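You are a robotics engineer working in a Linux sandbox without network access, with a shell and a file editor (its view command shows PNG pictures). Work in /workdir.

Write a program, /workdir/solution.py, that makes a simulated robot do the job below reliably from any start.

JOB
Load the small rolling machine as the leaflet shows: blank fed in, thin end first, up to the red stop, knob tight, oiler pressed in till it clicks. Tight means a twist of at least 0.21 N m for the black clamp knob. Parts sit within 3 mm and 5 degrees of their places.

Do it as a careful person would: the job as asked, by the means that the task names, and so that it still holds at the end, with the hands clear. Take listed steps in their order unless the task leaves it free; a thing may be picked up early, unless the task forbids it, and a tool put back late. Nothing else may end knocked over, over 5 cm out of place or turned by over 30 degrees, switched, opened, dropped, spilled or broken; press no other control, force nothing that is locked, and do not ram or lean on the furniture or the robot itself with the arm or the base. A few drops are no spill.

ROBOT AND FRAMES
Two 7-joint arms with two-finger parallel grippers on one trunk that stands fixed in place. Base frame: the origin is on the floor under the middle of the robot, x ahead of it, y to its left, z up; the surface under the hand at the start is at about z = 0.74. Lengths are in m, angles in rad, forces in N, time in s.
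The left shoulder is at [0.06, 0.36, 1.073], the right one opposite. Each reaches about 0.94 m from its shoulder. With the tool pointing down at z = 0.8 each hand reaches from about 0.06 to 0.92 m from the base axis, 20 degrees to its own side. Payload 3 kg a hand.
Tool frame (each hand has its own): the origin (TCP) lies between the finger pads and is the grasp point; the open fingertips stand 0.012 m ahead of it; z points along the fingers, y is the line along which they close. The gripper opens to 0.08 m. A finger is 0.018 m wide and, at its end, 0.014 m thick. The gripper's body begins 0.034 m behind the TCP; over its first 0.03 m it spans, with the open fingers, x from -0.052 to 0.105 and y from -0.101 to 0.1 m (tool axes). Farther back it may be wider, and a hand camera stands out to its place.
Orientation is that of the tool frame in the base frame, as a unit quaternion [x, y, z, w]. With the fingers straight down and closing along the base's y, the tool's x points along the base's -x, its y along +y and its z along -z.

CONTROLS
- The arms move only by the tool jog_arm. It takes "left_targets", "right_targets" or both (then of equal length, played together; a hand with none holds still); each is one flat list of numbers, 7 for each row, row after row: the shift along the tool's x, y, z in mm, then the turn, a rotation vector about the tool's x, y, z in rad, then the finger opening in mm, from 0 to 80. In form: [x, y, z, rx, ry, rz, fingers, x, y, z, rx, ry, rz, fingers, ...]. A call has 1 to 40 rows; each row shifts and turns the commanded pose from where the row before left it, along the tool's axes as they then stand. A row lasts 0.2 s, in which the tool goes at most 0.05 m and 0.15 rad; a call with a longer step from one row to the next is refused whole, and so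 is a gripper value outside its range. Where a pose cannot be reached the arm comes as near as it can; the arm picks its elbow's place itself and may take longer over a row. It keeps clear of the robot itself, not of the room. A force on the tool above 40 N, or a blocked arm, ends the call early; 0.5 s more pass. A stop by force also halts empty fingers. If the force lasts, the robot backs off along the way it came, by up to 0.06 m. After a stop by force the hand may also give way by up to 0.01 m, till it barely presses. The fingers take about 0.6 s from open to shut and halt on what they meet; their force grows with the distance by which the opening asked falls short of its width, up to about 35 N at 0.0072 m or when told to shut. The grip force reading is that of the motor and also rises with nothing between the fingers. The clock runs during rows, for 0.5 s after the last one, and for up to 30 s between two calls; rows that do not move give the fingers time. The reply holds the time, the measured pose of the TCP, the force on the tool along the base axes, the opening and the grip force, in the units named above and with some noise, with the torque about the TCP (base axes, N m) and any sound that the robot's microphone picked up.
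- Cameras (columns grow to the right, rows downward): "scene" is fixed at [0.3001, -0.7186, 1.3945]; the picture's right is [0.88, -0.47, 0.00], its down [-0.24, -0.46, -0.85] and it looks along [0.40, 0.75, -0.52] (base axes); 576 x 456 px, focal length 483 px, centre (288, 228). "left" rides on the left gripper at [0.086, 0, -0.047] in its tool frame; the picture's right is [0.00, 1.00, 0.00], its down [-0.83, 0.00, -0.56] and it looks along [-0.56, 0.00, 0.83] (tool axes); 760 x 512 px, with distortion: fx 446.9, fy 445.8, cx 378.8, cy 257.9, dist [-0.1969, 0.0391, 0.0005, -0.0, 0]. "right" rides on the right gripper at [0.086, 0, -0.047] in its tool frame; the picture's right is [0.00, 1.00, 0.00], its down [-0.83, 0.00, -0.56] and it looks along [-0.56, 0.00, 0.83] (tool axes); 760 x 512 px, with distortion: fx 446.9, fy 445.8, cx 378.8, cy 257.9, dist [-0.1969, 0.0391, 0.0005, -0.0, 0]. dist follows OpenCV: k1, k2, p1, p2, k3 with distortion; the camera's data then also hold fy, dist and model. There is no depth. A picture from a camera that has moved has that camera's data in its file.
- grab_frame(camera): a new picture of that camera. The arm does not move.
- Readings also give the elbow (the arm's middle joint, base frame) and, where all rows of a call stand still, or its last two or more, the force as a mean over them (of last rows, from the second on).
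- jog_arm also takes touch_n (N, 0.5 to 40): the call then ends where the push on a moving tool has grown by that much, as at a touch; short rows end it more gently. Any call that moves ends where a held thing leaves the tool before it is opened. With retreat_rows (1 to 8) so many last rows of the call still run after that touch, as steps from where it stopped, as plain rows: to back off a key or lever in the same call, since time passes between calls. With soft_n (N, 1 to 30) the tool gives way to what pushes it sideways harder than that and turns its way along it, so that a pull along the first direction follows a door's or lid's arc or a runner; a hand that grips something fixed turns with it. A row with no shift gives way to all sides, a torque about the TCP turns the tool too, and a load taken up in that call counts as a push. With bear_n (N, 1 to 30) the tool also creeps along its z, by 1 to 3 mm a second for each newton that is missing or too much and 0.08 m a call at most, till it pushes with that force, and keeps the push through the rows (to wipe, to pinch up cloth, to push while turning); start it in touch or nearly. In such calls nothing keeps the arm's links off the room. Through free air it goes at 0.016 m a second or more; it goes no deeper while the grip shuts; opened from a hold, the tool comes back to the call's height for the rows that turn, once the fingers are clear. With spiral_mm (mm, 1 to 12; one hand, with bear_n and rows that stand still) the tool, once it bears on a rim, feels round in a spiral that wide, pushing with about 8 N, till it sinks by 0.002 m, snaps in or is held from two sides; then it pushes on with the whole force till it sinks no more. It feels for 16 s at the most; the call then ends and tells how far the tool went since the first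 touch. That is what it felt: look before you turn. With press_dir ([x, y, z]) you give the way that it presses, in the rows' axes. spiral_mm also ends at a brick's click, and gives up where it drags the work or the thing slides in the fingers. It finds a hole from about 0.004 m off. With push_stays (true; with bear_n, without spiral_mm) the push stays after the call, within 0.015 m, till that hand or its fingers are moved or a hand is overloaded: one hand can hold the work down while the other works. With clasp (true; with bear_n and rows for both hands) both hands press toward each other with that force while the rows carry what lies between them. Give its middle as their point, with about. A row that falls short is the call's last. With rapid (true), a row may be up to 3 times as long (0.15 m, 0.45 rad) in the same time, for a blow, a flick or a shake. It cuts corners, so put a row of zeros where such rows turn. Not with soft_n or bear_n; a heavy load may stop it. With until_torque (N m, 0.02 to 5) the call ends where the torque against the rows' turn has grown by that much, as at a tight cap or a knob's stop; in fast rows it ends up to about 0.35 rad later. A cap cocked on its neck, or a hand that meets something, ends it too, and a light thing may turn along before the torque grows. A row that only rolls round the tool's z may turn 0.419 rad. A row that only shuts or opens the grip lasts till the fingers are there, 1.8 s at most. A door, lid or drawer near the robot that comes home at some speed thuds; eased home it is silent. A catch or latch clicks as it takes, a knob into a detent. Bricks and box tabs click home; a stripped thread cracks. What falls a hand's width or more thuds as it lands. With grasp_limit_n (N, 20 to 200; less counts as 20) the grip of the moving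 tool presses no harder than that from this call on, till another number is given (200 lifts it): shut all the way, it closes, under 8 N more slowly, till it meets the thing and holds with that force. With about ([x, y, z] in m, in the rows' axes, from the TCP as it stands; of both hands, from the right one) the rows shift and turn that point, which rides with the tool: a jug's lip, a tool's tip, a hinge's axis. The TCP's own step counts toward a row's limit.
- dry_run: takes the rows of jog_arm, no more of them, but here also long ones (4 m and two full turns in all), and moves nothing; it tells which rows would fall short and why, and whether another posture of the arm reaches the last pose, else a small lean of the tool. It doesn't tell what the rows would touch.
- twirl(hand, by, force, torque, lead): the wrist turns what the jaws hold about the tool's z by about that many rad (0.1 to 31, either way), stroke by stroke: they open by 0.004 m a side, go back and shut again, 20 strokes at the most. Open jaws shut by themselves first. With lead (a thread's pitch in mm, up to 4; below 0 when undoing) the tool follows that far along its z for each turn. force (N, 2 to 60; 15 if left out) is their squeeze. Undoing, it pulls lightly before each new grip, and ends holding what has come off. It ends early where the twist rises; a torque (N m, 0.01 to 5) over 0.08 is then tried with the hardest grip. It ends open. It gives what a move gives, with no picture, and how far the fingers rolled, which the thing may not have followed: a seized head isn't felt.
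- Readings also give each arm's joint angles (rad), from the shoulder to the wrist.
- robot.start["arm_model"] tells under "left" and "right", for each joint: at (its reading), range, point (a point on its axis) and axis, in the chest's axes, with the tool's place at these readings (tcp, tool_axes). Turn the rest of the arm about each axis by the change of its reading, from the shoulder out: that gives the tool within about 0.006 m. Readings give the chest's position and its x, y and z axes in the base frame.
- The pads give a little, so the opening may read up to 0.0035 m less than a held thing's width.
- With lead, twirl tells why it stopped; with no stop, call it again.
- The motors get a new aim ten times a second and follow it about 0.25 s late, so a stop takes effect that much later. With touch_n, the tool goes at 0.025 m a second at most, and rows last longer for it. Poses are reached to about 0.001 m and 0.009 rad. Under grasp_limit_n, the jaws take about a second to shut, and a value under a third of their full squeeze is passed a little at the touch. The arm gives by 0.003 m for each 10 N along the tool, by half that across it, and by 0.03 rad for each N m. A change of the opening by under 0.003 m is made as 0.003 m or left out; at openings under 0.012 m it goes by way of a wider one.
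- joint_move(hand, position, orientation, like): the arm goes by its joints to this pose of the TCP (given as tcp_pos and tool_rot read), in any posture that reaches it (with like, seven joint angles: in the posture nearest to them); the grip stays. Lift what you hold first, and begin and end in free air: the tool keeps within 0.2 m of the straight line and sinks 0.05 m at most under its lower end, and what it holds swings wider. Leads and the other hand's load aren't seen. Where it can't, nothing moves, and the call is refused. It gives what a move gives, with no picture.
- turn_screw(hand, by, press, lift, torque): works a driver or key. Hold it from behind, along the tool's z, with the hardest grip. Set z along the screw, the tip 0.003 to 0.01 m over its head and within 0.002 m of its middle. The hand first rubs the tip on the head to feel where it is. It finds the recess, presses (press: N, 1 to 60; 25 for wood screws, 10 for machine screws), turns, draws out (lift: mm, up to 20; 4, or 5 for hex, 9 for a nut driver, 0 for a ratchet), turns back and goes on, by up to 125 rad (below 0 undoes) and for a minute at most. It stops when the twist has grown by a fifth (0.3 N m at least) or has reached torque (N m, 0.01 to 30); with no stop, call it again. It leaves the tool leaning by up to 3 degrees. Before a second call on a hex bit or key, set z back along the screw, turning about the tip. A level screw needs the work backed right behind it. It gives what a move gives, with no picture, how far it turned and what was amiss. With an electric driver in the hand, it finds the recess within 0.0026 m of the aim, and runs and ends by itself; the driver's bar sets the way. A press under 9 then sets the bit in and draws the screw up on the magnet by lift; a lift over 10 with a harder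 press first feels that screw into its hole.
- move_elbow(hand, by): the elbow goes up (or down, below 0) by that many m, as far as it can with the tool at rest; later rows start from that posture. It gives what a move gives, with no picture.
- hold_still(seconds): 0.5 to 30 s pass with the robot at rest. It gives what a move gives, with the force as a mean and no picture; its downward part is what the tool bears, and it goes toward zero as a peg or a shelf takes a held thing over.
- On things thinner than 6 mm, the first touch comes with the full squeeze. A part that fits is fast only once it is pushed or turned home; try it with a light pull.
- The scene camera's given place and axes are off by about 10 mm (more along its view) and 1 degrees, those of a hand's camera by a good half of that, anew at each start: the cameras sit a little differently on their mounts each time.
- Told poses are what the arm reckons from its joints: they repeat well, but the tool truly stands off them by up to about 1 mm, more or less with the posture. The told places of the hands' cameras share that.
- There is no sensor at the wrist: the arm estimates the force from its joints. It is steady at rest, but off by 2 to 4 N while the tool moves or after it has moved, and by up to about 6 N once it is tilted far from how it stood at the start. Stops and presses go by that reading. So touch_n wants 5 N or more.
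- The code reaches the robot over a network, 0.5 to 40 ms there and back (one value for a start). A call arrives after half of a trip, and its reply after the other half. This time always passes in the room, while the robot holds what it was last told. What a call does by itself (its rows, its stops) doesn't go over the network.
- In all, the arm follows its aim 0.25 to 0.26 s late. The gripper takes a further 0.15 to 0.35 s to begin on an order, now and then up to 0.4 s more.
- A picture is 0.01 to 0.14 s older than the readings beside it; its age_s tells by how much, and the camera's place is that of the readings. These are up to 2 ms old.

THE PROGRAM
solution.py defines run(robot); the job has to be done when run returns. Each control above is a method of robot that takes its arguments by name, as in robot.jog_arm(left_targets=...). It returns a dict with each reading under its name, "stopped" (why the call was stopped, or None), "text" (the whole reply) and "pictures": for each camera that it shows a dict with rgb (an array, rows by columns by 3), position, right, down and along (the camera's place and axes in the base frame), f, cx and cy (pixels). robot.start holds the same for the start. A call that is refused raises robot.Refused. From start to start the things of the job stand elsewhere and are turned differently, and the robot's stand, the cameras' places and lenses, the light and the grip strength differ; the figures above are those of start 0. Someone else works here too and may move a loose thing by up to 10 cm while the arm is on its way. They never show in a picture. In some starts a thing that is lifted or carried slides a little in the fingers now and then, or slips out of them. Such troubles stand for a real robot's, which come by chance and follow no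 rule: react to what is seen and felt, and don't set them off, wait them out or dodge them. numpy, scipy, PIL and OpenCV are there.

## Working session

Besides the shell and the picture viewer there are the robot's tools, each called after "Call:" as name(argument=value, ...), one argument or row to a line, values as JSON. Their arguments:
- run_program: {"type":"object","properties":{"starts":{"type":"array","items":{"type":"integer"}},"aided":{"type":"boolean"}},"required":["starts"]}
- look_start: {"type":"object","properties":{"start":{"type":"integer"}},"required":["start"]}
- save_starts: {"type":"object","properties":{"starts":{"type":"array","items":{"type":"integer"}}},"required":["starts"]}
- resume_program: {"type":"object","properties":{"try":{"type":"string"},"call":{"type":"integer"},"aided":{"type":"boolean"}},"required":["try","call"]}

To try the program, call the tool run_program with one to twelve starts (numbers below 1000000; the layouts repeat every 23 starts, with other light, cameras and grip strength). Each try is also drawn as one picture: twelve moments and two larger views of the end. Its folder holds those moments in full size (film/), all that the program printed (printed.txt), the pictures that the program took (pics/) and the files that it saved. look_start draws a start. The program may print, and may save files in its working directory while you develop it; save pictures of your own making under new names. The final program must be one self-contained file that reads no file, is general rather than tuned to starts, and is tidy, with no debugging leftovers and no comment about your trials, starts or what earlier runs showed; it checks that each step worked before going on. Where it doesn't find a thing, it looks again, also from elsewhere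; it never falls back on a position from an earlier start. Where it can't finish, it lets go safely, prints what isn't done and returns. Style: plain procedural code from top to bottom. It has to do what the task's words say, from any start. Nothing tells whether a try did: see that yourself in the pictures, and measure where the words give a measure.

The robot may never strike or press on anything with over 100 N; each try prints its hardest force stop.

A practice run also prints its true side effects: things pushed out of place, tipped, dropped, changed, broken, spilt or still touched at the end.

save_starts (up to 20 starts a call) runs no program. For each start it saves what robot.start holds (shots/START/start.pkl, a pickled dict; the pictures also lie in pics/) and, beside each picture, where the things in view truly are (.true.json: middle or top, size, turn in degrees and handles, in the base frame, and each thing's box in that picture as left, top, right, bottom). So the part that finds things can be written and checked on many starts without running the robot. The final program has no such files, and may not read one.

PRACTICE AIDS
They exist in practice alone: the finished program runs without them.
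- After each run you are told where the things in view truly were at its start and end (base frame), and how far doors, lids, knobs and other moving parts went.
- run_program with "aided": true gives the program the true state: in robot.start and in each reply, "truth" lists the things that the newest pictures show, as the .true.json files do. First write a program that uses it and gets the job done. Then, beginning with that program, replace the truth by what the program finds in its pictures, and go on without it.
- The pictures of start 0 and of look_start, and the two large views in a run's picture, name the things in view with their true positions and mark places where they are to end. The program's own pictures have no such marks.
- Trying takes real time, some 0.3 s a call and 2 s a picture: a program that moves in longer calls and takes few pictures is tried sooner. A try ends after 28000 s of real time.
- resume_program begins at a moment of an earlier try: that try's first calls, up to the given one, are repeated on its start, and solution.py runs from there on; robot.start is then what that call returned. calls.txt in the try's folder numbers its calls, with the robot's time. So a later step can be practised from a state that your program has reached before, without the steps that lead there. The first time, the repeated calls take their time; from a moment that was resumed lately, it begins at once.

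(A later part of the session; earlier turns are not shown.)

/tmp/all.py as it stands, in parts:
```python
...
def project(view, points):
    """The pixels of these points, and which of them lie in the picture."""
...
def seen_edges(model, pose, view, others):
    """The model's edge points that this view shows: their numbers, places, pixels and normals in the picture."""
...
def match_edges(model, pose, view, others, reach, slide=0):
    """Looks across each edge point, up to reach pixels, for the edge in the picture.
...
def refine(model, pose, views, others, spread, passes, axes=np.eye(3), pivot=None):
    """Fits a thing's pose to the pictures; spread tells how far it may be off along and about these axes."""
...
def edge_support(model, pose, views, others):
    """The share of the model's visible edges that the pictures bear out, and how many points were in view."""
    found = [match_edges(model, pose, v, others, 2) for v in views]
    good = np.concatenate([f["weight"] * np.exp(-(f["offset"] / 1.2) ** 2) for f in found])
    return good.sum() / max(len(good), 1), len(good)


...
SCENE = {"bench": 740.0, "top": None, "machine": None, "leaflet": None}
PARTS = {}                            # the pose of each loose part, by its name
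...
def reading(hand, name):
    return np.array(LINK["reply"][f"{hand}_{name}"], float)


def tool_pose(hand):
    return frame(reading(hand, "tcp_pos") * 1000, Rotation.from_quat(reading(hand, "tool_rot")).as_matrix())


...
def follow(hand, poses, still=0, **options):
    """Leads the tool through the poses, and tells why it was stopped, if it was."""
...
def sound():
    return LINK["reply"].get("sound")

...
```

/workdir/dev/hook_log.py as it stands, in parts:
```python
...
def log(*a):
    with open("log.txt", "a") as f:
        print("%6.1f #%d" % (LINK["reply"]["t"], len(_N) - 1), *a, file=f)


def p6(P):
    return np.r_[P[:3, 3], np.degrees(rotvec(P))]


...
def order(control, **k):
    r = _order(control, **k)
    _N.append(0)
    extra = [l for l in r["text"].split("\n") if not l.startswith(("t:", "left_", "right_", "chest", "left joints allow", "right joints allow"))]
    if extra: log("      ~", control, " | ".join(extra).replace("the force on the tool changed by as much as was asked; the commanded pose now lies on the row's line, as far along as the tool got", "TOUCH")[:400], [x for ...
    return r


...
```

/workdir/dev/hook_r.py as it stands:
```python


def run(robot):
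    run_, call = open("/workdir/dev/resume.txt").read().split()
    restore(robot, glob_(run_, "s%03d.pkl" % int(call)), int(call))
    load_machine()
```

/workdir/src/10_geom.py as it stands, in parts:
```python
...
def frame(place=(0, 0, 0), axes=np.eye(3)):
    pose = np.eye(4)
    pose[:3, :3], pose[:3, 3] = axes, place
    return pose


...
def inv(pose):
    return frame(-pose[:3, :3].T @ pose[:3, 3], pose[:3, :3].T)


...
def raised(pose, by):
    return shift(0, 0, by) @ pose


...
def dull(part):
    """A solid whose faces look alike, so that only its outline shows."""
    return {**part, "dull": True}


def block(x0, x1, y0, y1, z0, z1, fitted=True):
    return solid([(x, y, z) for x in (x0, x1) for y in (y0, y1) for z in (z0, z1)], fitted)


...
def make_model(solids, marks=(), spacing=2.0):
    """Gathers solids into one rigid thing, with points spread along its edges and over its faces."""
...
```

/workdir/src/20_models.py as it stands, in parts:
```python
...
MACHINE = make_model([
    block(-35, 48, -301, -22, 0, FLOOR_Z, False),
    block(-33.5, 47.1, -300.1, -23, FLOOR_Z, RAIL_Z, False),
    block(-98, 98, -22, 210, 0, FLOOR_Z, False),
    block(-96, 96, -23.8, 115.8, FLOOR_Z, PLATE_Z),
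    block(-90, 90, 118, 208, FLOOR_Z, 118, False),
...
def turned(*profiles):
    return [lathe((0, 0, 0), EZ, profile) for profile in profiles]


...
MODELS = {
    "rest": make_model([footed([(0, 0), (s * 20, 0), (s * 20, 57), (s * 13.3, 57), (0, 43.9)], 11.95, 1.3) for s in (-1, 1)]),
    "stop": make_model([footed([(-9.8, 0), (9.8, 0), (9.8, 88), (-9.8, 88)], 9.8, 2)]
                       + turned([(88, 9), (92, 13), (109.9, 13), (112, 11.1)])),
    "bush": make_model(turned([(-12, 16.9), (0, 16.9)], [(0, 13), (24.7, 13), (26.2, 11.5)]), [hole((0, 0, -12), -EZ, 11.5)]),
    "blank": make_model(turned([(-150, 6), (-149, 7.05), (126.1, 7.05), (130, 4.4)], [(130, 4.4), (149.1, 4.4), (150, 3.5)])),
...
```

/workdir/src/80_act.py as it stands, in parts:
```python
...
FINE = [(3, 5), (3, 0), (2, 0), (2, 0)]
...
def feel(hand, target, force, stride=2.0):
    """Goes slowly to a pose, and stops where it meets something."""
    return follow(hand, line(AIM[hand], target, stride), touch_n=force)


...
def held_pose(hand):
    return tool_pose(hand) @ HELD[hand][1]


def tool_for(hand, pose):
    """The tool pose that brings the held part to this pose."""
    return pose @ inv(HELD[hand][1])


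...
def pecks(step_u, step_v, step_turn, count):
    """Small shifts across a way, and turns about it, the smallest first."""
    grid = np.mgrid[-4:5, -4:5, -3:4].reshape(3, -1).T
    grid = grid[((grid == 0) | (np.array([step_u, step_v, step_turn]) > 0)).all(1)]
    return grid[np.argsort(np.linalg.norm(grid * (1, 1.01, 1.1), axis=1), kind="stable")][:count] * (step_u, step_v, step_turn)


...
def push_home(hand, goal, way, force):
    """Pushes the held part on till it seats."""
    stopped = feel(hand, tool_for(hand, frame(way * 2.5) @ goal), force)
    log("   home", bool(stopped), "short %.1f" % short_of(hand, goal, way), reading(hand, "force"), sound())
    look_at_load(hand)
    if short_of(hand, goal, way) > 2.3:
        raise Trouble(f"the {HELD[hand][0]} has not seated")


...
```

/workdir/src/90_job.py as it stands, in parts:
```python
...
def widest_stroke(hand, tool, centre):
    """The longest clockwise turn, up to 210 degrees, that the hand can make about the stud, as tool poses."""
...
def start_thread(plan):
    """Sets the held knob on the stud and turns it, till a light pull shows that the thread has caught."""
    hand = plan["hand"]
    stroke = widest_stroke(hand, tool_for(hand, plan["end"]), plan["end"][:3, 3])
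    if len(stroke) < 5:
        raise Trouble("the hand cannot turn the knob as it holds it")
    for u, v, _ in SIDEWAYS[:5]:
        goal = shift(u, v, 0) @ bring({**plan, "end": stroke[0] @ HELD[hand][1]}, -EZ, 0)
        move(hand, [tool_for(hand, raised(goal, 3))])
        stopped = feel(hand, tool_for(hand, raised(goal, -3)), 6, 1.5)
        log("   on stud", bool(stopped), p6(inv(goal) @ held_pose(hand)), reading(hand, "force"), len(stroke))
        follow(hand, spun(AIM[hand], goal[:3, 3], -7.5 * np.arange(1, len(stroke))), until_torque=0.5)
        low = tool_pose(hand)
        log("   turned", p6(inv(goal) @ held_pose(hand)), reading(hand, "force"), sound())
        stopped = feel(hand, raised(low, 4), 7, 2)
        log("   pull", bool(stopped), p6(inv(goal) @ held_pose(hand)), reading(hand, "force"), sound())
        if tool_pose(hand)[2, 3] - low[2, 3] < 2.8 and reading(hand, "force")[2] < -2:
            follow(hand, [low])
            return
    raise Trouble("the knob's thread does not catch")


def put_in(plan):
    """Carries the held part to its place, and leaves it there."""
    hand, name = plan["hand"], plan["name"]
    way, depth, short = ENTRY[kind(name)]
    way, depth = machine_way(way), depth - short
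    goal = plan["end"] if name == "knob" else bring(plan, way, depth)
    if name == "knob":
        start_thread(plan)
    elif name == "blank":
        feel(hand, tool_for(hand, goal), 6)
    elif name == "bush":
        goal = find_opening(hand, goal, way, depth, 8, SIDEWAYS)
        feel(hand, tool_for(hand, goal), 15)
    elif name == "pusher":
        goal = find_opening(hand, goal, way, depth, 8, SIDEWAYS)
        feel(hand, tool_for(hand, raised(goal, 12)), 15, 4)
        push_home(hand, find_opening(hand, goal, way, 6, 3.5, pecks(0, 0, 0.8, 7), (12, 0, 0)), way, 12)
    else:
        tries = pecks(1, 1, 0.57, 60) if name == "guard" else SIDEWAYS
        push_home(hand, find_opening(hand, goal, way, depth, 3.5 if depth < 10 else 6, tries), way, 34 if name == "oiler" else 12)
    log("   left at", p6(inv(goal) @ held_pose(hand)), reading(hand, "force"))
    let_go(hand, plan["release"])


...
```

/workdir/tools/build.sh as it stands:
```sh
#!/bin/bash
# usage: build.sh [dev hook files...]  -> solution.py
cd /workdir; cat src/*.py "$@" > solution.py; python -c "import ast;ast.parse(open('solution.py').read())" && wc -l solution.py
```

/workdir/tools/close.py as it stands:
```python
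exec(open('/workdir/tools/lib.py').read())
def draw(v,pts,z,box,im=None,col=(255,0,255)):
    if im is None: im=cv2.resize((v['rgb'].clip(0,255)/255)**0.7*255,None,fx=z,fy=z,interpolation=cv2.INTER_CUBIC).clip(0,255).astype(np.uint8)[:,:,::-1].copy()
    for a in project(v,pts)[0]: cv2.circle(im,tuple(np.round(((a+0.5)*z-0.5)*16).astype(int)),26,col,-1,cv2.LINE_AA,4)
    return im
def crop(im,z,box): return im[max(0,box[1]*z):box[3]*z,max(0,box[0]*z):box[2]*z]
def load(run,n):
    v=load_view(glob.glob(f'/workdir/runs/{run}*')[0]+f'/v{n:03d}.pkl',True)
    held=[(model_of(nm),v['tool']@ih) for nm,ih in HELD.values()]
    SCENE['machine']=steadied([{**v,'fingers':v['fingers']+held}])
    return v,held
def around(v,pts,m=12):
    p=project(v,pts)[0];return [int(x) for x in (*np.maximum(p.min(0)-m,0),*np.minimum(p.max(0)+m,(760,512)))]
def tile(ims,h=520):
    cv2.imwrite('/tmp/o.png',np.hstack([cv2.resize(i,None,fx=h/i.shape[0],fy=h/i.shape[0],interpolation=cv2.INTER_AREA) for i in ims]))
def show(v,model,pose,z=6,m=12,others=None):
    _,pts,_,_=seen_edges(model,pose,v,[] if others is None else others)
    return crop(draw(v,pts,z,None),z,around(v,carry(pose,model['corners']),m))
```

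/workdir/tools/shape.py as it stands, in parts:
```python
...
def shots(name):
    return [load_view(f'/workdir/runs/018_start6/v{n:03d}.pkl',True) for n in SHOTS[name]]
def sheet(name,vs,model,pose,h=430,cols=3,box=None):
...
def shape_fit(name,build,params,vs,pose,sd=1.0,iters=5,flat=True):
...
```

```bash
cd /workdir && python - <<'EOF'
p='dev/hook_log.py';s=open(p).read()
s=s.replace('"left joints allow", "right joints allow"))]','"left joints allow", "right joints allow", "stops so far"))]')
s=s.replace('"pictures", "truth")','"pictures", "truth", "stops so far")')
open(p,'w').write(s)
EOF
sed -i 's/^grep -v "\\\[view/grep -v "~ jog_arm stops so far: [0-9]*, the hardest at [0-9]* N \\[\\|TOUCH \\[.stops so far.\\]\\|\\[view/' tools/lg; cat tools/lg; tools/lg 023 "===== oiler" 220 | head -50
```

```text
#!/bin/bash
# lg RUN [from-pattern]
f=$(ls -d /workdir/runs/$1*)/log.txt
grep -v "~ jog_arm stops so far: [0-9]*, the hardest at [0-9]* N \[\|TOUCH \[.stops so far.\]\|\[view\|~ jog_arm stopped in row [0-9]* ([a-z]* hand): TOUCH \[\]" $f | sed 's/  */ /g; s/\[ /[/g; s/ \]/]/g' | awk -v p="$2" 'p==""||index($0,p){f=1} f' | cut -c1-${3:-170}
 555.8 #273 ===== oiler call 273
 555.8 #273 plan oiler right direct 7.6 detour inf
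 561.4 #275 again oiler 0.66 [583.17 -293.38 752.55 89.24 -13.56 -13.56] [0.82 0.41]
 562.9 #277 again oiler 0.66 [583.27 -293.17 752.23 89.23 -13.68 -13.68] [0.4 0.15]
 565.6 #280 down None [1.07 -0.83 -0.01 -0.2 0.17 -0.38] [0.8 -0.9 0.2]
 567.1 #281 grip 22.9 24 38.7 [0.8 -0.7 0.3]
 573.9 #284 in hand oiler 0.82 0.87 [0.18 0.61 0.83 -0. -0. 0.02] [0.38 0.6 0.22 0. -2.85 0.03]
 573.9 #284 machine [0.97 -0.83 0.42] [-0. -0. -0.06]
 573.9 #284 off [29.06 0.23]
 575.5 #286 in hand oiler 0.84 0.87 [-0.19 0.22 0.13 -0. -0. 0.01] [0.1 0.23 -0.5 0. -2.69 0.01]
 575.5 #286 machine [0.93 -0.74 0.36] [0. -0. -0.07]
 575.5 #286 off [0.91 0.21]
 578.0 #288 peck [0 0 0] False in 6.1 [-0.32 -0.23 2.87 0.17 0.17 0.16] [-1.3 -3.5 0.8]
 579.1 #289 home False short 2.5 [-1.7 -5.7 10.9] None
 579.1 #290 in hand oiler 0.83 0.89 [0.26 -0.17 -0.12 -0. -0. -0.01] [0.5 -0.17 -0.7 0. -2.75 -0.01]
 579.1 #290 TROUBLE the oiler has not seated
 579.1 #290 ===== oiler call 290
 580.8 #292 in hand oiler 0.83 0.89 [0.1 -0.02 -0.13 -0. -0. -0.] [0.4 -0.02 -0.77 0. -2.72 -0.]
 586.5 #294 in hand oiler 0.69 0.73 [-0.84 -0.58 -0.24 -0. -0. -0.02] [-0.95 -0.64 -0.56 0.01 -2.8 -0.01]
 586.5 #294 machine [0.76 0.45 -0.71] [-0.03 0. 0.06]
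 586.5 #294 off [133.51 0.26]
 589.0 #296 in hand oiler 0.78 0.79 [-0.09 -0.17 0.29 -0. -0. -0.01] [0.16 -0.21 -0.28 0.01 -2.87 0.02]
 589.0 #296 machine [0.24 -0.46 -0.16] [-0.04 0. 0.06]
 589.0 #296 off [1.58 0.26]
 595.8 #301 again oiler 0.73 [646.89 -446.75 751.96 23.33 -87.92 23.82] [0.43 0.35]
 595.8 #301 plan oiler right direct 7.9 detour inf
 599.7 #303 again oiler 0.75 [647. -446.51 751.85 23.25 -87.92 23.74] [0.31 0.11]
 599.7 #303 review guard 0.34 [1.1 0.1]
 601.2 #305 again oiler 0.70 [646.66 -446.41 752.15 23.52 -87.84 24.02] [0.42 0.35]
 605.5 #308 down None [0.02 -0.07 0.17 -0.12 -0.12 -0.03] [-0.4 -2. 0.]
 607.4 #309 grip 22.599999999999998 24 39.0 [-0.3 -2. 0.1]
 615.2 #312 in hand oiler 0.83 0.86 [0.49 0.74 -0.04 -0. -0. 0.03] [0.83 0.75 -0.67 0. -2.34 0.03]
 615.2 #312 machine [0.97 -1.03 0.6] [-0. -0. -0.03]
 615.2 #312 off [28.76 0.17]
 616.8 #314 in hand oiler 0.81 0.87 [0.03 -0.2 0.07 -0. -0. -0.01] [0.28 -0.21 -0.46 -0. -2.16 -0.01]
 616.8 #314 machine [0.99 -0.82 0.49] [0. -0.01 -0.04]
 616.8 #314 off [1.05 0.13]
 619.2 #316 peck [0 0 0] False in 6.2 [-0.2 0.54 2.81 -0.12 -0.13 -0.06] [-0.6 -3.2 -0.3]
 620.3 #317 home False short 2.5 [-1.5 -3.3 8.3] None
 620.3 #318 in hand oiler 0.80 0.88 [0.3 0.18 -0.1 -0. -0. 0.] [0.5 0.2 -0.59 -0. -2.05 -0.01]
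 620.3 #318 TROUBLE the oiler has not seated
 620.3 #318 ===== oiler call 318
 622.1 #320 in hand oiler 0.80 0.87 [0.02 0.16 -0.02 -0. -0. 0.] [0.27 0.16 -0.54 -0. -2.01 0.]
 628.0 #322 in hand oiler 0.78 0.84 [-1.3 -1. -0.24 0. -0. -0.04] [-1.41 -1.09 -0.47 0.02 -2.09 0.]
 628.0 #322 machine [0.88 0.43 -0.69] [-0.03 0.01 0.05]
 628.0 #322 off [133.9 0.23]
 630.3 #324 in hand oiler 0.76 0.79 [0.15 -0.01 0.27 -0. -0. -0.] [0.24 -0.03 -0.13 0.01 -2.45 0.01]
 630.3 #324 machine [0.41 -0.42 -0.18] [-0.04 0. 0.05]
 630.3 #324 off [2. 0.32]
 637.3 #329 again oiler 0.75 [645.34 -444.16 751.84 24.03 -87.77 24.07] [0.67 0.29]
```

```bash
cd /workdir && python - <<'EOF'
p='src/80_act.py';s=open(p).read()
s=s.replace('''    stopped = feel(hand, tool_for(hand, frame(way * 2.5) @ goal), force)
''','''    stopped = feel(hand, tool_for(hand, frame(way * force / 2.5) @ goal), force, 1.5)
''')
open(p,'w').write(s)
p='src/90_job.py';s=open(p).read()
s=s.replace('''        stopped = feel(hand, raised(low, 4), 7, 2)
        log("   pull", bool(stopped), p6(inv(goal) @ held_pose(hand)), reading(hand, "force"), sound())
        if tool_pose(hand)[2, 3] - low[2, 3] < 2.8 and reading(hand, "force")[2] < -2:
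            follow(hand, [low])
            return
''','''        follow(hand, [low, raised(low, 2), raised(low, 4)], still=2)
        log("   pull", p6(inv(goal) @ held_pose(hand)), reading(hand, "force"), sound())
        if tool_pose(hand)[2, 3] - low[2, 3] < 2.3:
            follow(hand, [low])
            return
''')
s=s.replace('''way, 34 if name == "oiler" else 12)''','''way, 30 if name == "oiler" else 10)''')
s=s.replace('''pecks(0, 0, 0.8, 7), (12, 0, 0)), way, 12)''','''pecks(0, 0, 0.8, 7), (12, 0, 0)), way, 10)''')
s=s.replace('''    stroke = widest_stroke(hand, tool_for(hand, plan["end"]), plan["end"][:3, 3])
''','''    stroke = widest_stroke(hand, tool_for(hand, plan["end"]), plan["end"][:3, 3])[:21]
''')
open(p,'w').write(s)
EOF
echo "023 273" > dev/resume.txt; tools/build.sh dev/hook_log.py dev/hook_r.py
```

```text
1916 solution.py
```

Call:
resume_program(
  try="runs/023_start6",
  call=273,
)

```text
start 6: the program ran to its end; ended at 622 s after 40 calls; force stops 4, the hardest at 49 N; side effects: none; picture: runs/024_start6/film.png
truly, at the start (base frame, m): green vee rest middle [0.573, -0.009, 0.769], turned 11.0 degrees; green vee rest middle [0.534, 0.13, 0.769], turned -75.0 degrees; red depth stop middle [0.571, 0.181, 0.796], turned -93.0 degrees; bronze guide bush middle [0.597, -0.141, 0.756], turned -30.0 degrees; short steel blank middle [0.685, -0.22, 0.766], turned -90.0 degrees; blue pusher block middle [0.611, -0.401, 0.774], turned 21.0 degrees; clear die guard middle [0.775, -0.489, 0.803], turned -51.0 degrees; black clamp knob middle [0.574, -0.246, 0.752], turned 99.0 degrees; brass drip oiler middle [0.576, -0.314, 0.752], turned 73.0 degrees
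truly, at the end (base frame, m): green vee rest middle [0.785, -0.101, 0.785], turned 90.0 degrees; red depth stop middle [0.785, 0.088, 0.812], turned -89.0 degrees; bronze guide bush middle [0.785, -0.013, 0.81], turned -90.0 degrees; short steel blank middle [0.785, -0.072, 0.81], turned -90.0 degrees; clear die guard middle [0.785, 0.044, 0.819], turned 90.0 degrees; brass drip oiler middle [0.785, -0.007, 0.864], turned 171.0 degrees; leaflet middle [1.072, -0.199, 0.873], turned -97.0 degrees
```

```bash
cd /workdir && tools/lg 024 "" 220 | head -70
```

```text
 555.8 #273 ===== oiler call 273
 555.8 #273 plan oiler right direct 7.6 detour inf
 562.1 #275 again oiler 0.68 [582.95 -293.43 752.54 89.25 -13.47 -13.48] [0.83 0.3]
 563.7 #277 again oiler 0.67 [582.91 -293.39 752.46 89.25 -13.41 -13.42] [0.08 0.08]
 566.5 #280 down None [0.58 -0.98 -0.02 -0.01 -0.03 0.1] [0.2 -1.2 1.3]
 568.0 #281 grip 22.9 24 39.4 [0.5 -1.2 1.3]
 574.7 #284 in hand oiler 0.83 0.87 [0.11 0.86 1.07 -0. -0. 0.03] [0.25 0.87 0.46 -0. -2.88 0.01]
 574.7 #284 machine [1.03 -0.96 0.61] [-0. -0. -0.05]
 574.7 #284 off [27.94 0.3]
 576.3 #286 in hand oiler 0.81 0.86 [0.07 -0.04 -0.26 -0. -0. -0.] [0.37 -0.01 -0.92 -0. -2.72 -0.01]
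 576.3 #286 machine [0.98 -0.92 0.62] [-0. -0. -0.07]
 576.3 #286 off [0.82 0.33]
 578.7 #288 peck [0 0 0] False in 5.6 [-0.62 0.02 3.4 -0.01 0.14 0.18] [0.6 -0.9 1.4]
 581.5 #289 ~ jog_arm heard: snap ['heard']
 581.5 #289 home False short 1.7 [-3.6 -5.8 25.] None
 581.5 #290 in hand oiler 0.82 0.89 [0.12 -0.21 0.08 -0. -0. -0.01] [0.31 -0.19 -0.5 -0. -2.7 -0.02]
 581.5 #290 left at [-0.29 -0.31 1.73 -0.17 0.52 0.14] [-3.6 -5.8 25.]
 585.2 #293 ===== finish oiler call 293
 585.2 #293 ===== guard call 293
 585.2 #293 plan guard right direct 6.6 detour inf
 593.4 #295 again guard 0.45 [776. -489.02 740.18 0.01 0.03 39.01] [0.89 0.04]
 596.5 #298 down None [0.15 0.75 0.03 -0.01 -0.08 -0.02] [-0.4 -0.8 -0.7]
 598.3 #299 grip 23.2 24 39.1 [-0.5 -0.2 -0.1]
 605.9 #302 in hand guard 0.33 0.33 [1.59 -0.16 -0.1 0.03 -0.04 0.07] [1.67 -0.13 -0.2 0.03 -0.16 0.09]
 605.9 #302 slid guard 0.33 [1.67 -0.13 -0.2 0.03 -0.16 0.09]
 605.9 #302 machine [1.01 -0.24 -0.18] [-0.01 0. -0.01]
 605.9 #302 off [107.31 0.25]
 609.2 #304 in hand guard 0.35 0.35 [0.06 -0.07 -0.05 0.02 -0.04 0.1] [0.14 -0.04 -0.16 0.03 -0.15 0.12]
 609.2 #304 slid guard 0.35 [0.14 -0.04 -0.16 0.03 -0.15 0.12]
 609.2 #304 machine [1.04 -0.81 0.38] [-0.03 0.02 -0.01]
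 609.2 #304 off [1.54 0.21]
 613.0 #306 peck [0. 0. 0.] True in 0.6 [0.18 -0.5 11.35 -0.02 -0.02 0.15] [0.6 1.3 -1.7]
 615.5 #308 peck [-1. 0. 0.] False in 8.0 [1. 0.4 3.95 0.03 -0.26 0.11] [1.1 -0.5 -1.4]
 617.2 #309 home False short -0.1 [-0.3 -1. 5.4] None
 617.2 #310 in hand guard 0.33 0.33 [-0.07 -0.02 -0.01 -0.14 -0.01 0.03] [-0.05 0.01 -0.04 -0.13 -0.06 0.04]
 617.2 #310 slid guard 0.33 [-0.05 0.01 -0.04 -0.13 -0.06 0.04]
 617.2 #310 left at [0.27 -0.39 -0.12 -0.1 0.12 0.05] [-0.3 -1. 5.4]
 622.1 #313 ===== finish guard call 313
```

View /workdir/runs/024_start6/film.png

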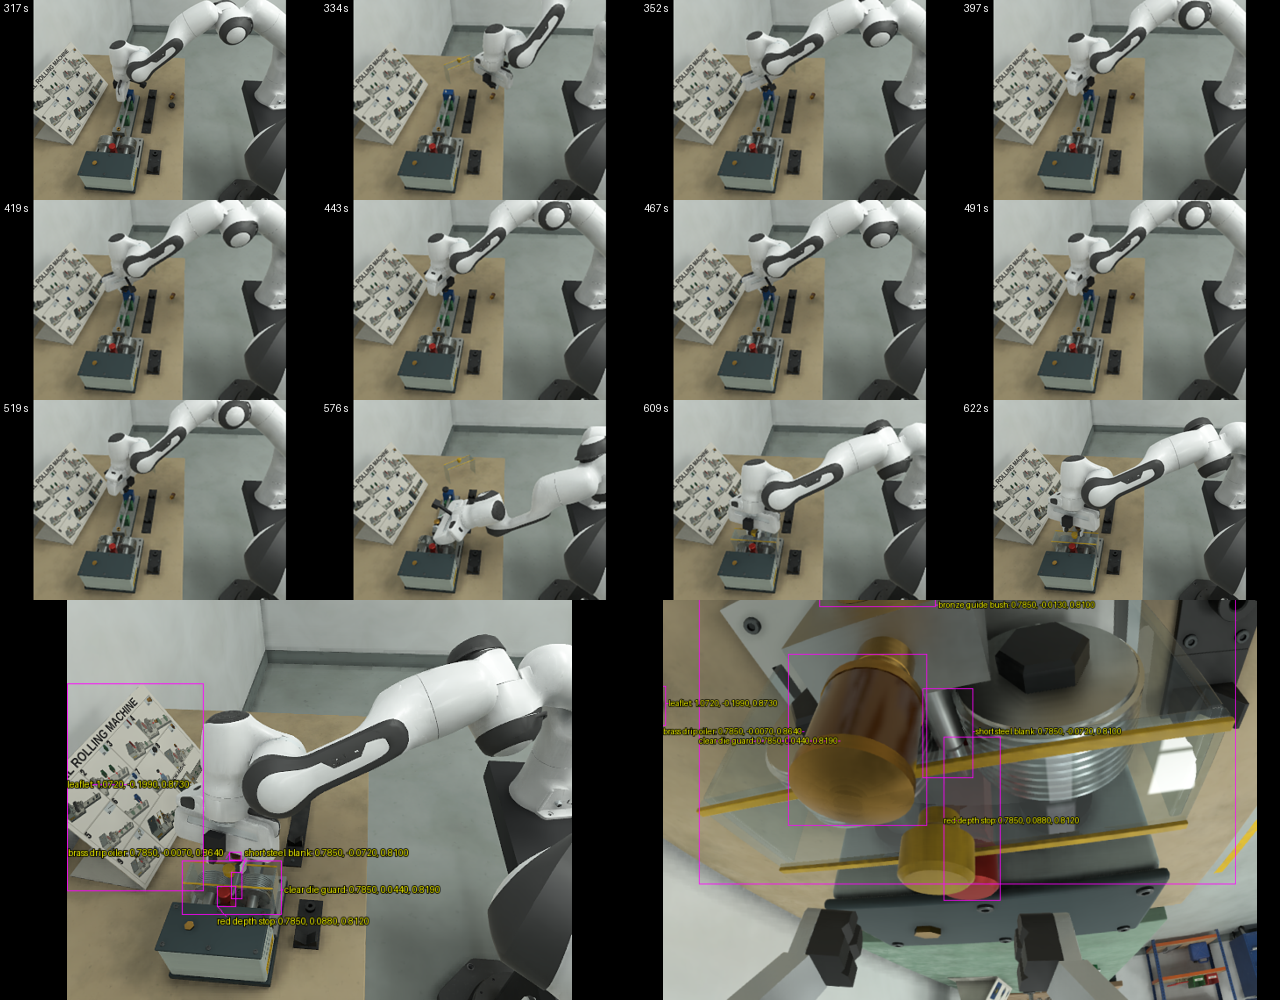

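```bash
cd /workdir && ls runs/024*/ | tr '\n' ' '; cat > /tmp/a.py <<'EOF'
exec(open('/workdir/tools/close.py').read())
ims=[]
for n in sorted(int(f[-7:-4]) for f in glob.glob('/workdir/runs/024*/v*.pkl'))[-4:]:
    v,held=load('024',n)
    m,p=held[0] if held else (MODELS['guard'],PARTS['guard'])
    f=match_edges(m,p,v,[(MACHINE,SCENE['machine'])],2)
    good=f['weight']*np.exp(-(f['offset']/1.2)**2)
    src=m['source'][f['index']]
    print(n,[(int(s),int((src==s).sum()),round(float(good[src==s].mean()),2)) for s in np.unique(src)])
    im=cv2.cvtColor(v['rgb'].clip(0,255).astype(np.uint8),cv2.COLOR_RGB2BGR)
    for a,g in zip(project(v,f['points'])[0],good): cv2.circle(im,tuple(np.round(a).astype(int)),1,(0,255,0) if g>0.5 else (255,0,255),-1)
    ims.append(im)
cv2.imwrite('/tmp/o.png',np.vstack([np.hstack(ims[:2]),np.hstack(ims[2:])]))
EOF
python /tmp/a.py
```

```text
calls.txt film film.png log.txt pics printed.txt s273.pkl s293.pkl s313.pkl solution.py v000.pkl v001.pkl v002.pkl v003.pkl v004.pkl v005.pkl v006.pkl v007.pkl v008.pkl 5 [(0, 83, 0.25), (1, 99, 0.02), (2, 16, 0.16), (3, 90, 0.11), (4, 201, 0.17), (5, 151, 0.04)]
6 [(0, 56, 0.0), (1, 91, 0.0), (2, 30, 0.16), (3, 66, 0.31), (4, 200, 0.06), (5, 184, 0.13)]
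7 [(0, 58, 0.59), (1, 91, 0.79), (2, 30, 0.34), (3, 66, 0.17), (4, 143, 0.08), (5, 146, 0.46)]
8 [(0, 59, 0.56), (1, 91, 0.53), (2, 31, 0.28), (3, 67, 0.1), (4, 106, 0.1), (5, 113, 0.4)]
```

View /tmp/o.png

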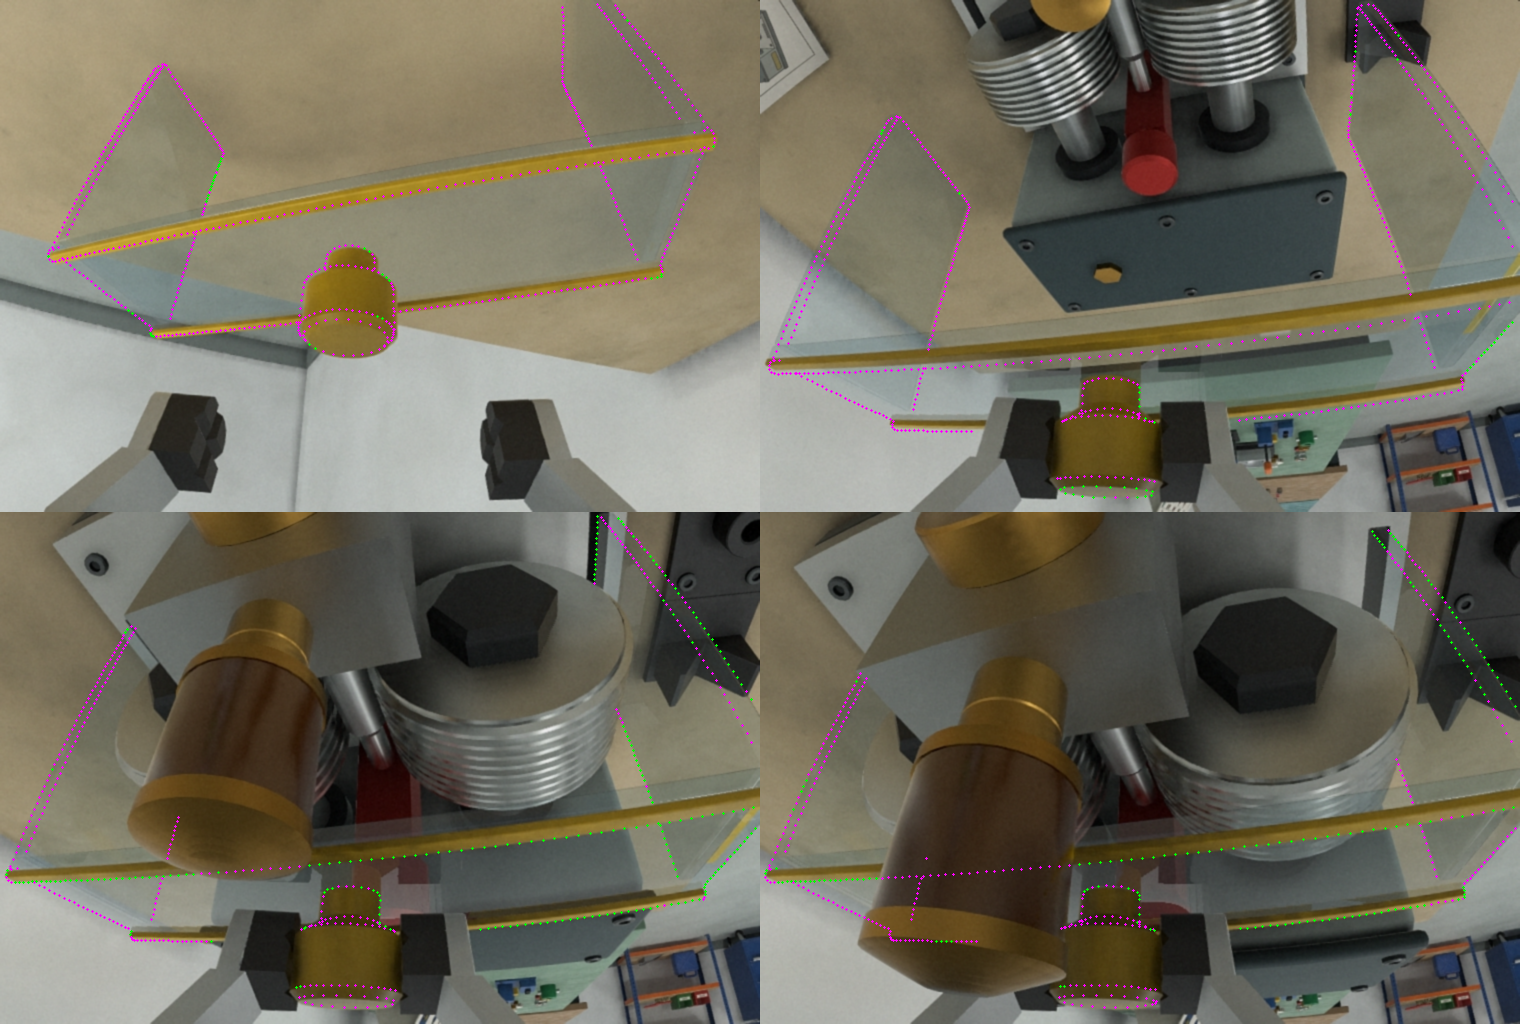

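```bash
cd /workdir && cat tools/shape.py; cat > /tmp/a.py <<'EOF'
exec(open('/workdir/tools/close.py').read())
v,held=load('024',8); m,p=held[0]
v5,_=load('024',5); p5=refine(m,PARTS['guard'],[v5],[],[3,3,.5,.002,.002,.05],FINE)
ims=[]
for vv,pp,box in ((v5,p5,(30,220,130,290)),(v5,p5,(640,110,740,180)),(v5,p5,(130,290,230,360)),(v5,p5,(590,230,690,300))):
    _,pts,_,_=seen_edges(m,pp,vv,[])
    ims.append(crop(draw(vv,pts,7,None),7,box))
cv2.imwrite('/tmp/o.png',np.vstack([np.hstack(ims[:2]),np.hstack(ims[2:])]))
EOF
python /tmp/a.py
```

```text
exec(open('/workdir/tools/close.py').read())
SHOTS={'stop':range(0,6),'rear rest':range(6,10),'front rest':range(10,16),'bush':range(16,22),'knob':range(22,28),'oiler':range(28,34),'pusher':range(34,40),'guard':range(40,46),'blank':range(46,54)}
def shots(name):
    return [load_view(f'/workdir/runs/018_start6/v{n:03d}.pkl',True) for n in SHOTS[name]]
def sheet(name,vs,model,pose,h=430,cols=3,box=None):
    ims=[]
    for v in vs:
        _,pts,_,_=seen_edges(model,pose,v,[])
        b=around(v,carry(pose,model['corners'] if box is None else box),10)
        z=max(2,int(h/max(b[3]-b[1],b[2]-b[0])+1))
        im=crop(draw(v,pts,z,None),z,b);f=h/max(im.shape[:2]);im=cv2.resize(im,None,fx=f,fy=f,interpolation=cv2.INTER_AREA)
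        o=np.zeros((h+1,h+1,3),np.uint8);o[:im.shape[0],:im.shape[1]]=im;ims.append(o)
    while len(ims)%cols: ims.append(ims[0]*0)
    return np.vstack([np.hstack(ims[i:i+cols]) for i in range(0,len(ims),cols)])
def shape_fit(name,build,params,vs,pose,sd=1.0,iters=5,flat=True):
    from scipy.spatial import cKDTree
    keys=list(params);p=np.array([params[k] for k in keys],float);p0=p.copy();n=len(p)
    others=surroundings(name)
    for it in range(iters):
        m=build(**dict(zip(keys,p)))
        D=[]
        for k in range(n):
            q=p.copy();q[k]+=0.02;m2=build(**dict(zip(keys,q)))
            d=m2['at'][cKDTree(np.c_[m2['at'],np.abs(m2['way'])]).query(np.c_[m['at'],np.abs(m['way'])])[1]]-m['at']
            d-=m['way']*(d*m['way']).sum(1,keepdims=True);d[np.linalg.norm(d,axis=1)>0.06]=0
            D.append(d/0.02@pose[:3,:3].T)
        rows,off,wt=[],[],[]
        reach=5 if it<2 else 3
        for i,v in enumerate(vs):
            f=match_edges(m,pose,v,others,reach,6 if it==0 else 0)
            r=np.zeros((len(f['offset']),n+6+3*len(vs)))
            for k in range(n): r[:,k]=(f['slope']*D[k][f['index']]).sum(1)
            r[:,n:n+6]=twist_rows(f,pose)
            r[:,n+6+3*i:n+9+3*i]=-f['slope']@camera(v)[:3,:3]
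            rows.append(r);off.append(f['offset']);wt.append(f['weight']*0.3)
        spread=np.r_[np.full(n,sd),2,2,2,.02,.02,.05,np.full(3*len(vs),0.25)]
        drift=np.r_[p-p0,np.zeros(6),np.concatenate([v['off'][:3,3] for v in vs])]
        A,o,w=np.vstack(rows),np.concatenate(off),np.concatenate(wt)
        s=robust_step(A,o,w,spread**-2.,drift,0.5+reach/4)
        p+=s[:n];pose=nudged(pose,s[n:n+6])
        for i,v in enumerate(vs): v['off']=v['off']@shift(*s[n+6+3*i:n+9+3*i])
    C=np.sqrt(np.diag(np.linalg.inv((A.T*w)@A+np.diag(spread**-2.))))
    m=build(**dict(zip(keys,p)))
    print(name,' '.join('%s=%.2f(%.2f)'%(k,a,b) for k,a,b in zip(keys,p,C)),'| res %.2f'%np.median(np.abs(o[w>0.1])),'support %.2f'%edge_support(m,pose,vs,others)[0],p6(pose),'offs %.2f'%np.std([v['off'][:3,3] for v in vs]))
    return m,pose
```

View /tmp/o.png

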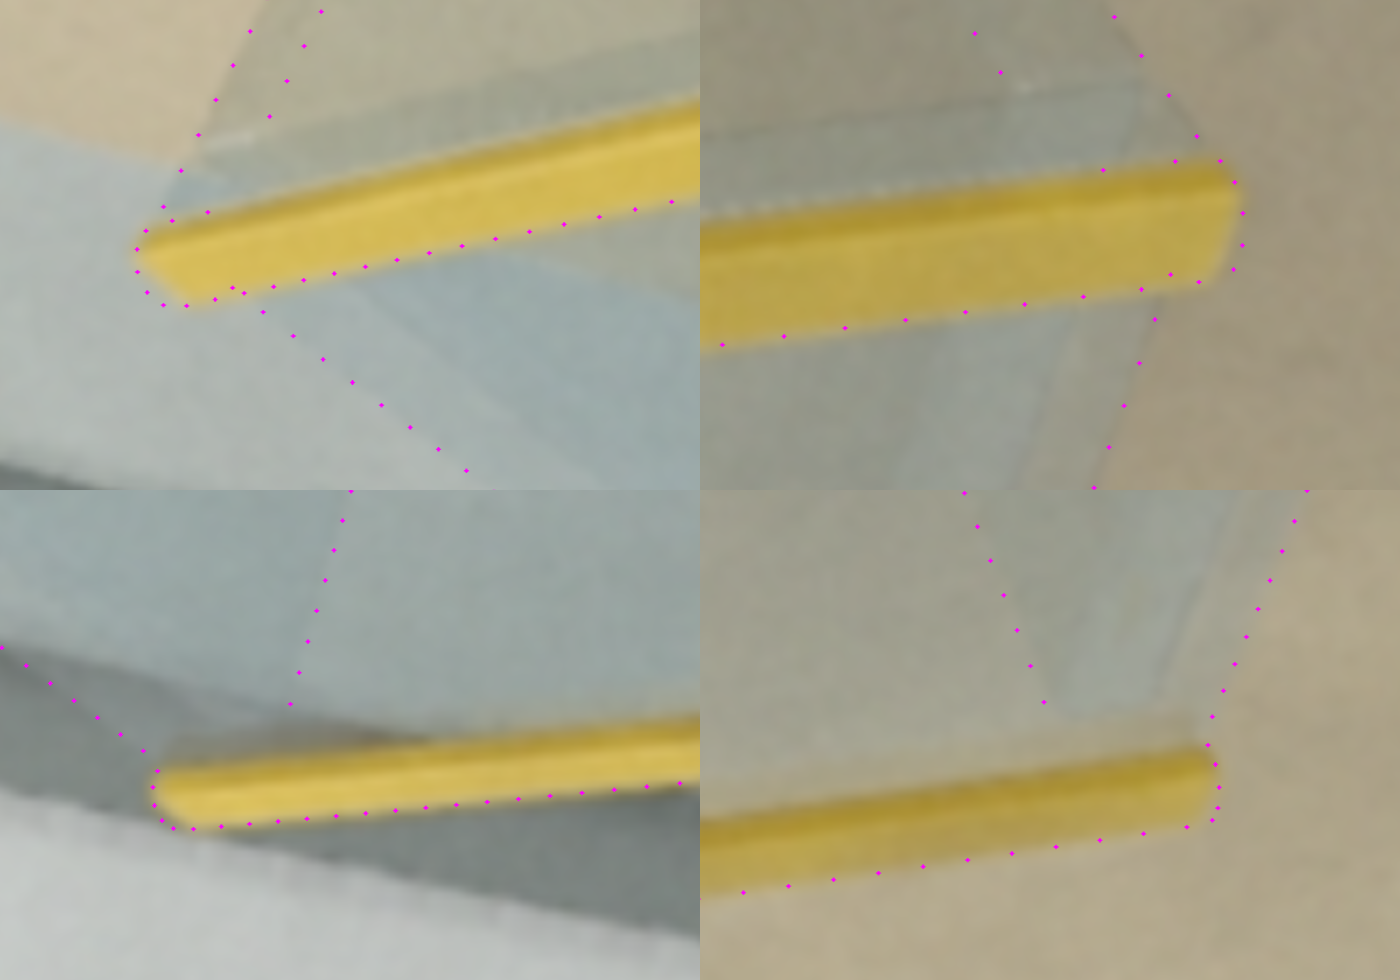

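```bash
cd /workdir && cat > /tmp/a.py <<'EOF'
exec(open('/workdir/tools/shape.py').read())
vs=shots('guard'); pose=PARTS['guard']
def build(a=89.1,b=84.1,w=27.6,wi=24,top=102.5,st=104,neck=6.7,n1=109,r=12,r0=111,r1=124.3,r2=126,rt=10.5,sa=89.1,sw=27.7):
    return make_model([dull(block(-sa,sa,s*wi,s*sw,top,st)) for s in(-1,1)]
      +turned([(top,neck),(n1,neck)],[(n1,neck),(r0,r),(r1,r),(r2,rt)])
      +[{**pane,"clear":True} for pane in (block(-a,-b,-w,w,0,top-.3),block(b,a,-w,w,0,top-.3),block(-89,89,-27.5,27.5,97.5,top-.3,False))])
P=dict(a=89.1,b=84.1,w=27.6,wi=24,top=102.5,st=104,neck=6.7,r=12,r0=111,r1=124.3,r2=126,rt=10.5,sa=89.1,sw=27.7)
m0=MODELS['guard'];pose=refine(m0,pose,vs,[],[3,3,.3,.001,.001,.05],FINE)
print(edge_support(m0,pose,vs,[]))
m,pose=shape_fit('guard',build,P,vs,pose,iters=6)
for v in vs:
    f=match_edges(m,pose,v,[],2);good=f['weight']*np.exp(-(f['offset']/1.2)**2);src=m['source'][f['index']]
    print([(int(s),int((src==s).sum()),round(float(good[src==s].mean()),2)) for s in np.unique(src)])
cv2.imwrite('/tmp/o.png',sheet('guard',vs,m,pose,h=430,box=np.array([[x,y,z] for x in(-20,20) for y in (-30,30) for z in (98,128)])))
EOF
python /tmp/a.py
```

```text
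(np.float64(0.48748477581475963), 4689)
guard a=89.24(0.08) b=84.27(0.09) w=27.45(0.07) wi=24.19(0.06) top=102.01(0.29) st=103.75(0.30) neck=6.94(0.15) r=11.92(0.06) r0=111.84(0.32) r1=123.85(0.31) r2=126.03(0.31) rt=10.08(0.12) sa=89.40(0.15) sw=27.92(0.06) | res 0.15 support 0.63 [ 775.57 -489.57  740.13   -0.      0.13   38.95] offs 0.19
[(0, 184, 0.97), (1, 184, 0.98), (3, 106, 0.72), (4, 204, 0.2), (5, 201, 0.37)]
[(0, 148, 0.94), (1, 184, 0.96), (2, 21, 0.9), (3, 92, 0.74), (4, 209, 0.18), (5, 201, 0.21)]
[(0, 184, 0.96), (1, 161, 0.97), (2, 16, 0.88), (3, 94, 0.77), (4, 209, 0.3), (5, 200, 0.24)]
[(0, 156, 0.97), (1, 184, 0.98), (2, 15, 0.95), (3, 90, 0.73), (4, 201, 0.37), (5, 204, 0.54)]
[(0, 176, 0.97), (1, 184, 0.97), (2, 11, 0.97), (3, 98, 0.69), (4, 201, 0.29), (5, 209, 0.48)]
[(0, 184, 0.96), (1, 170, 0.97), (2, 9, 0.94), (3, 106, 0.73), (4, 199, 0.28), (5, 199, 0.32)]
```

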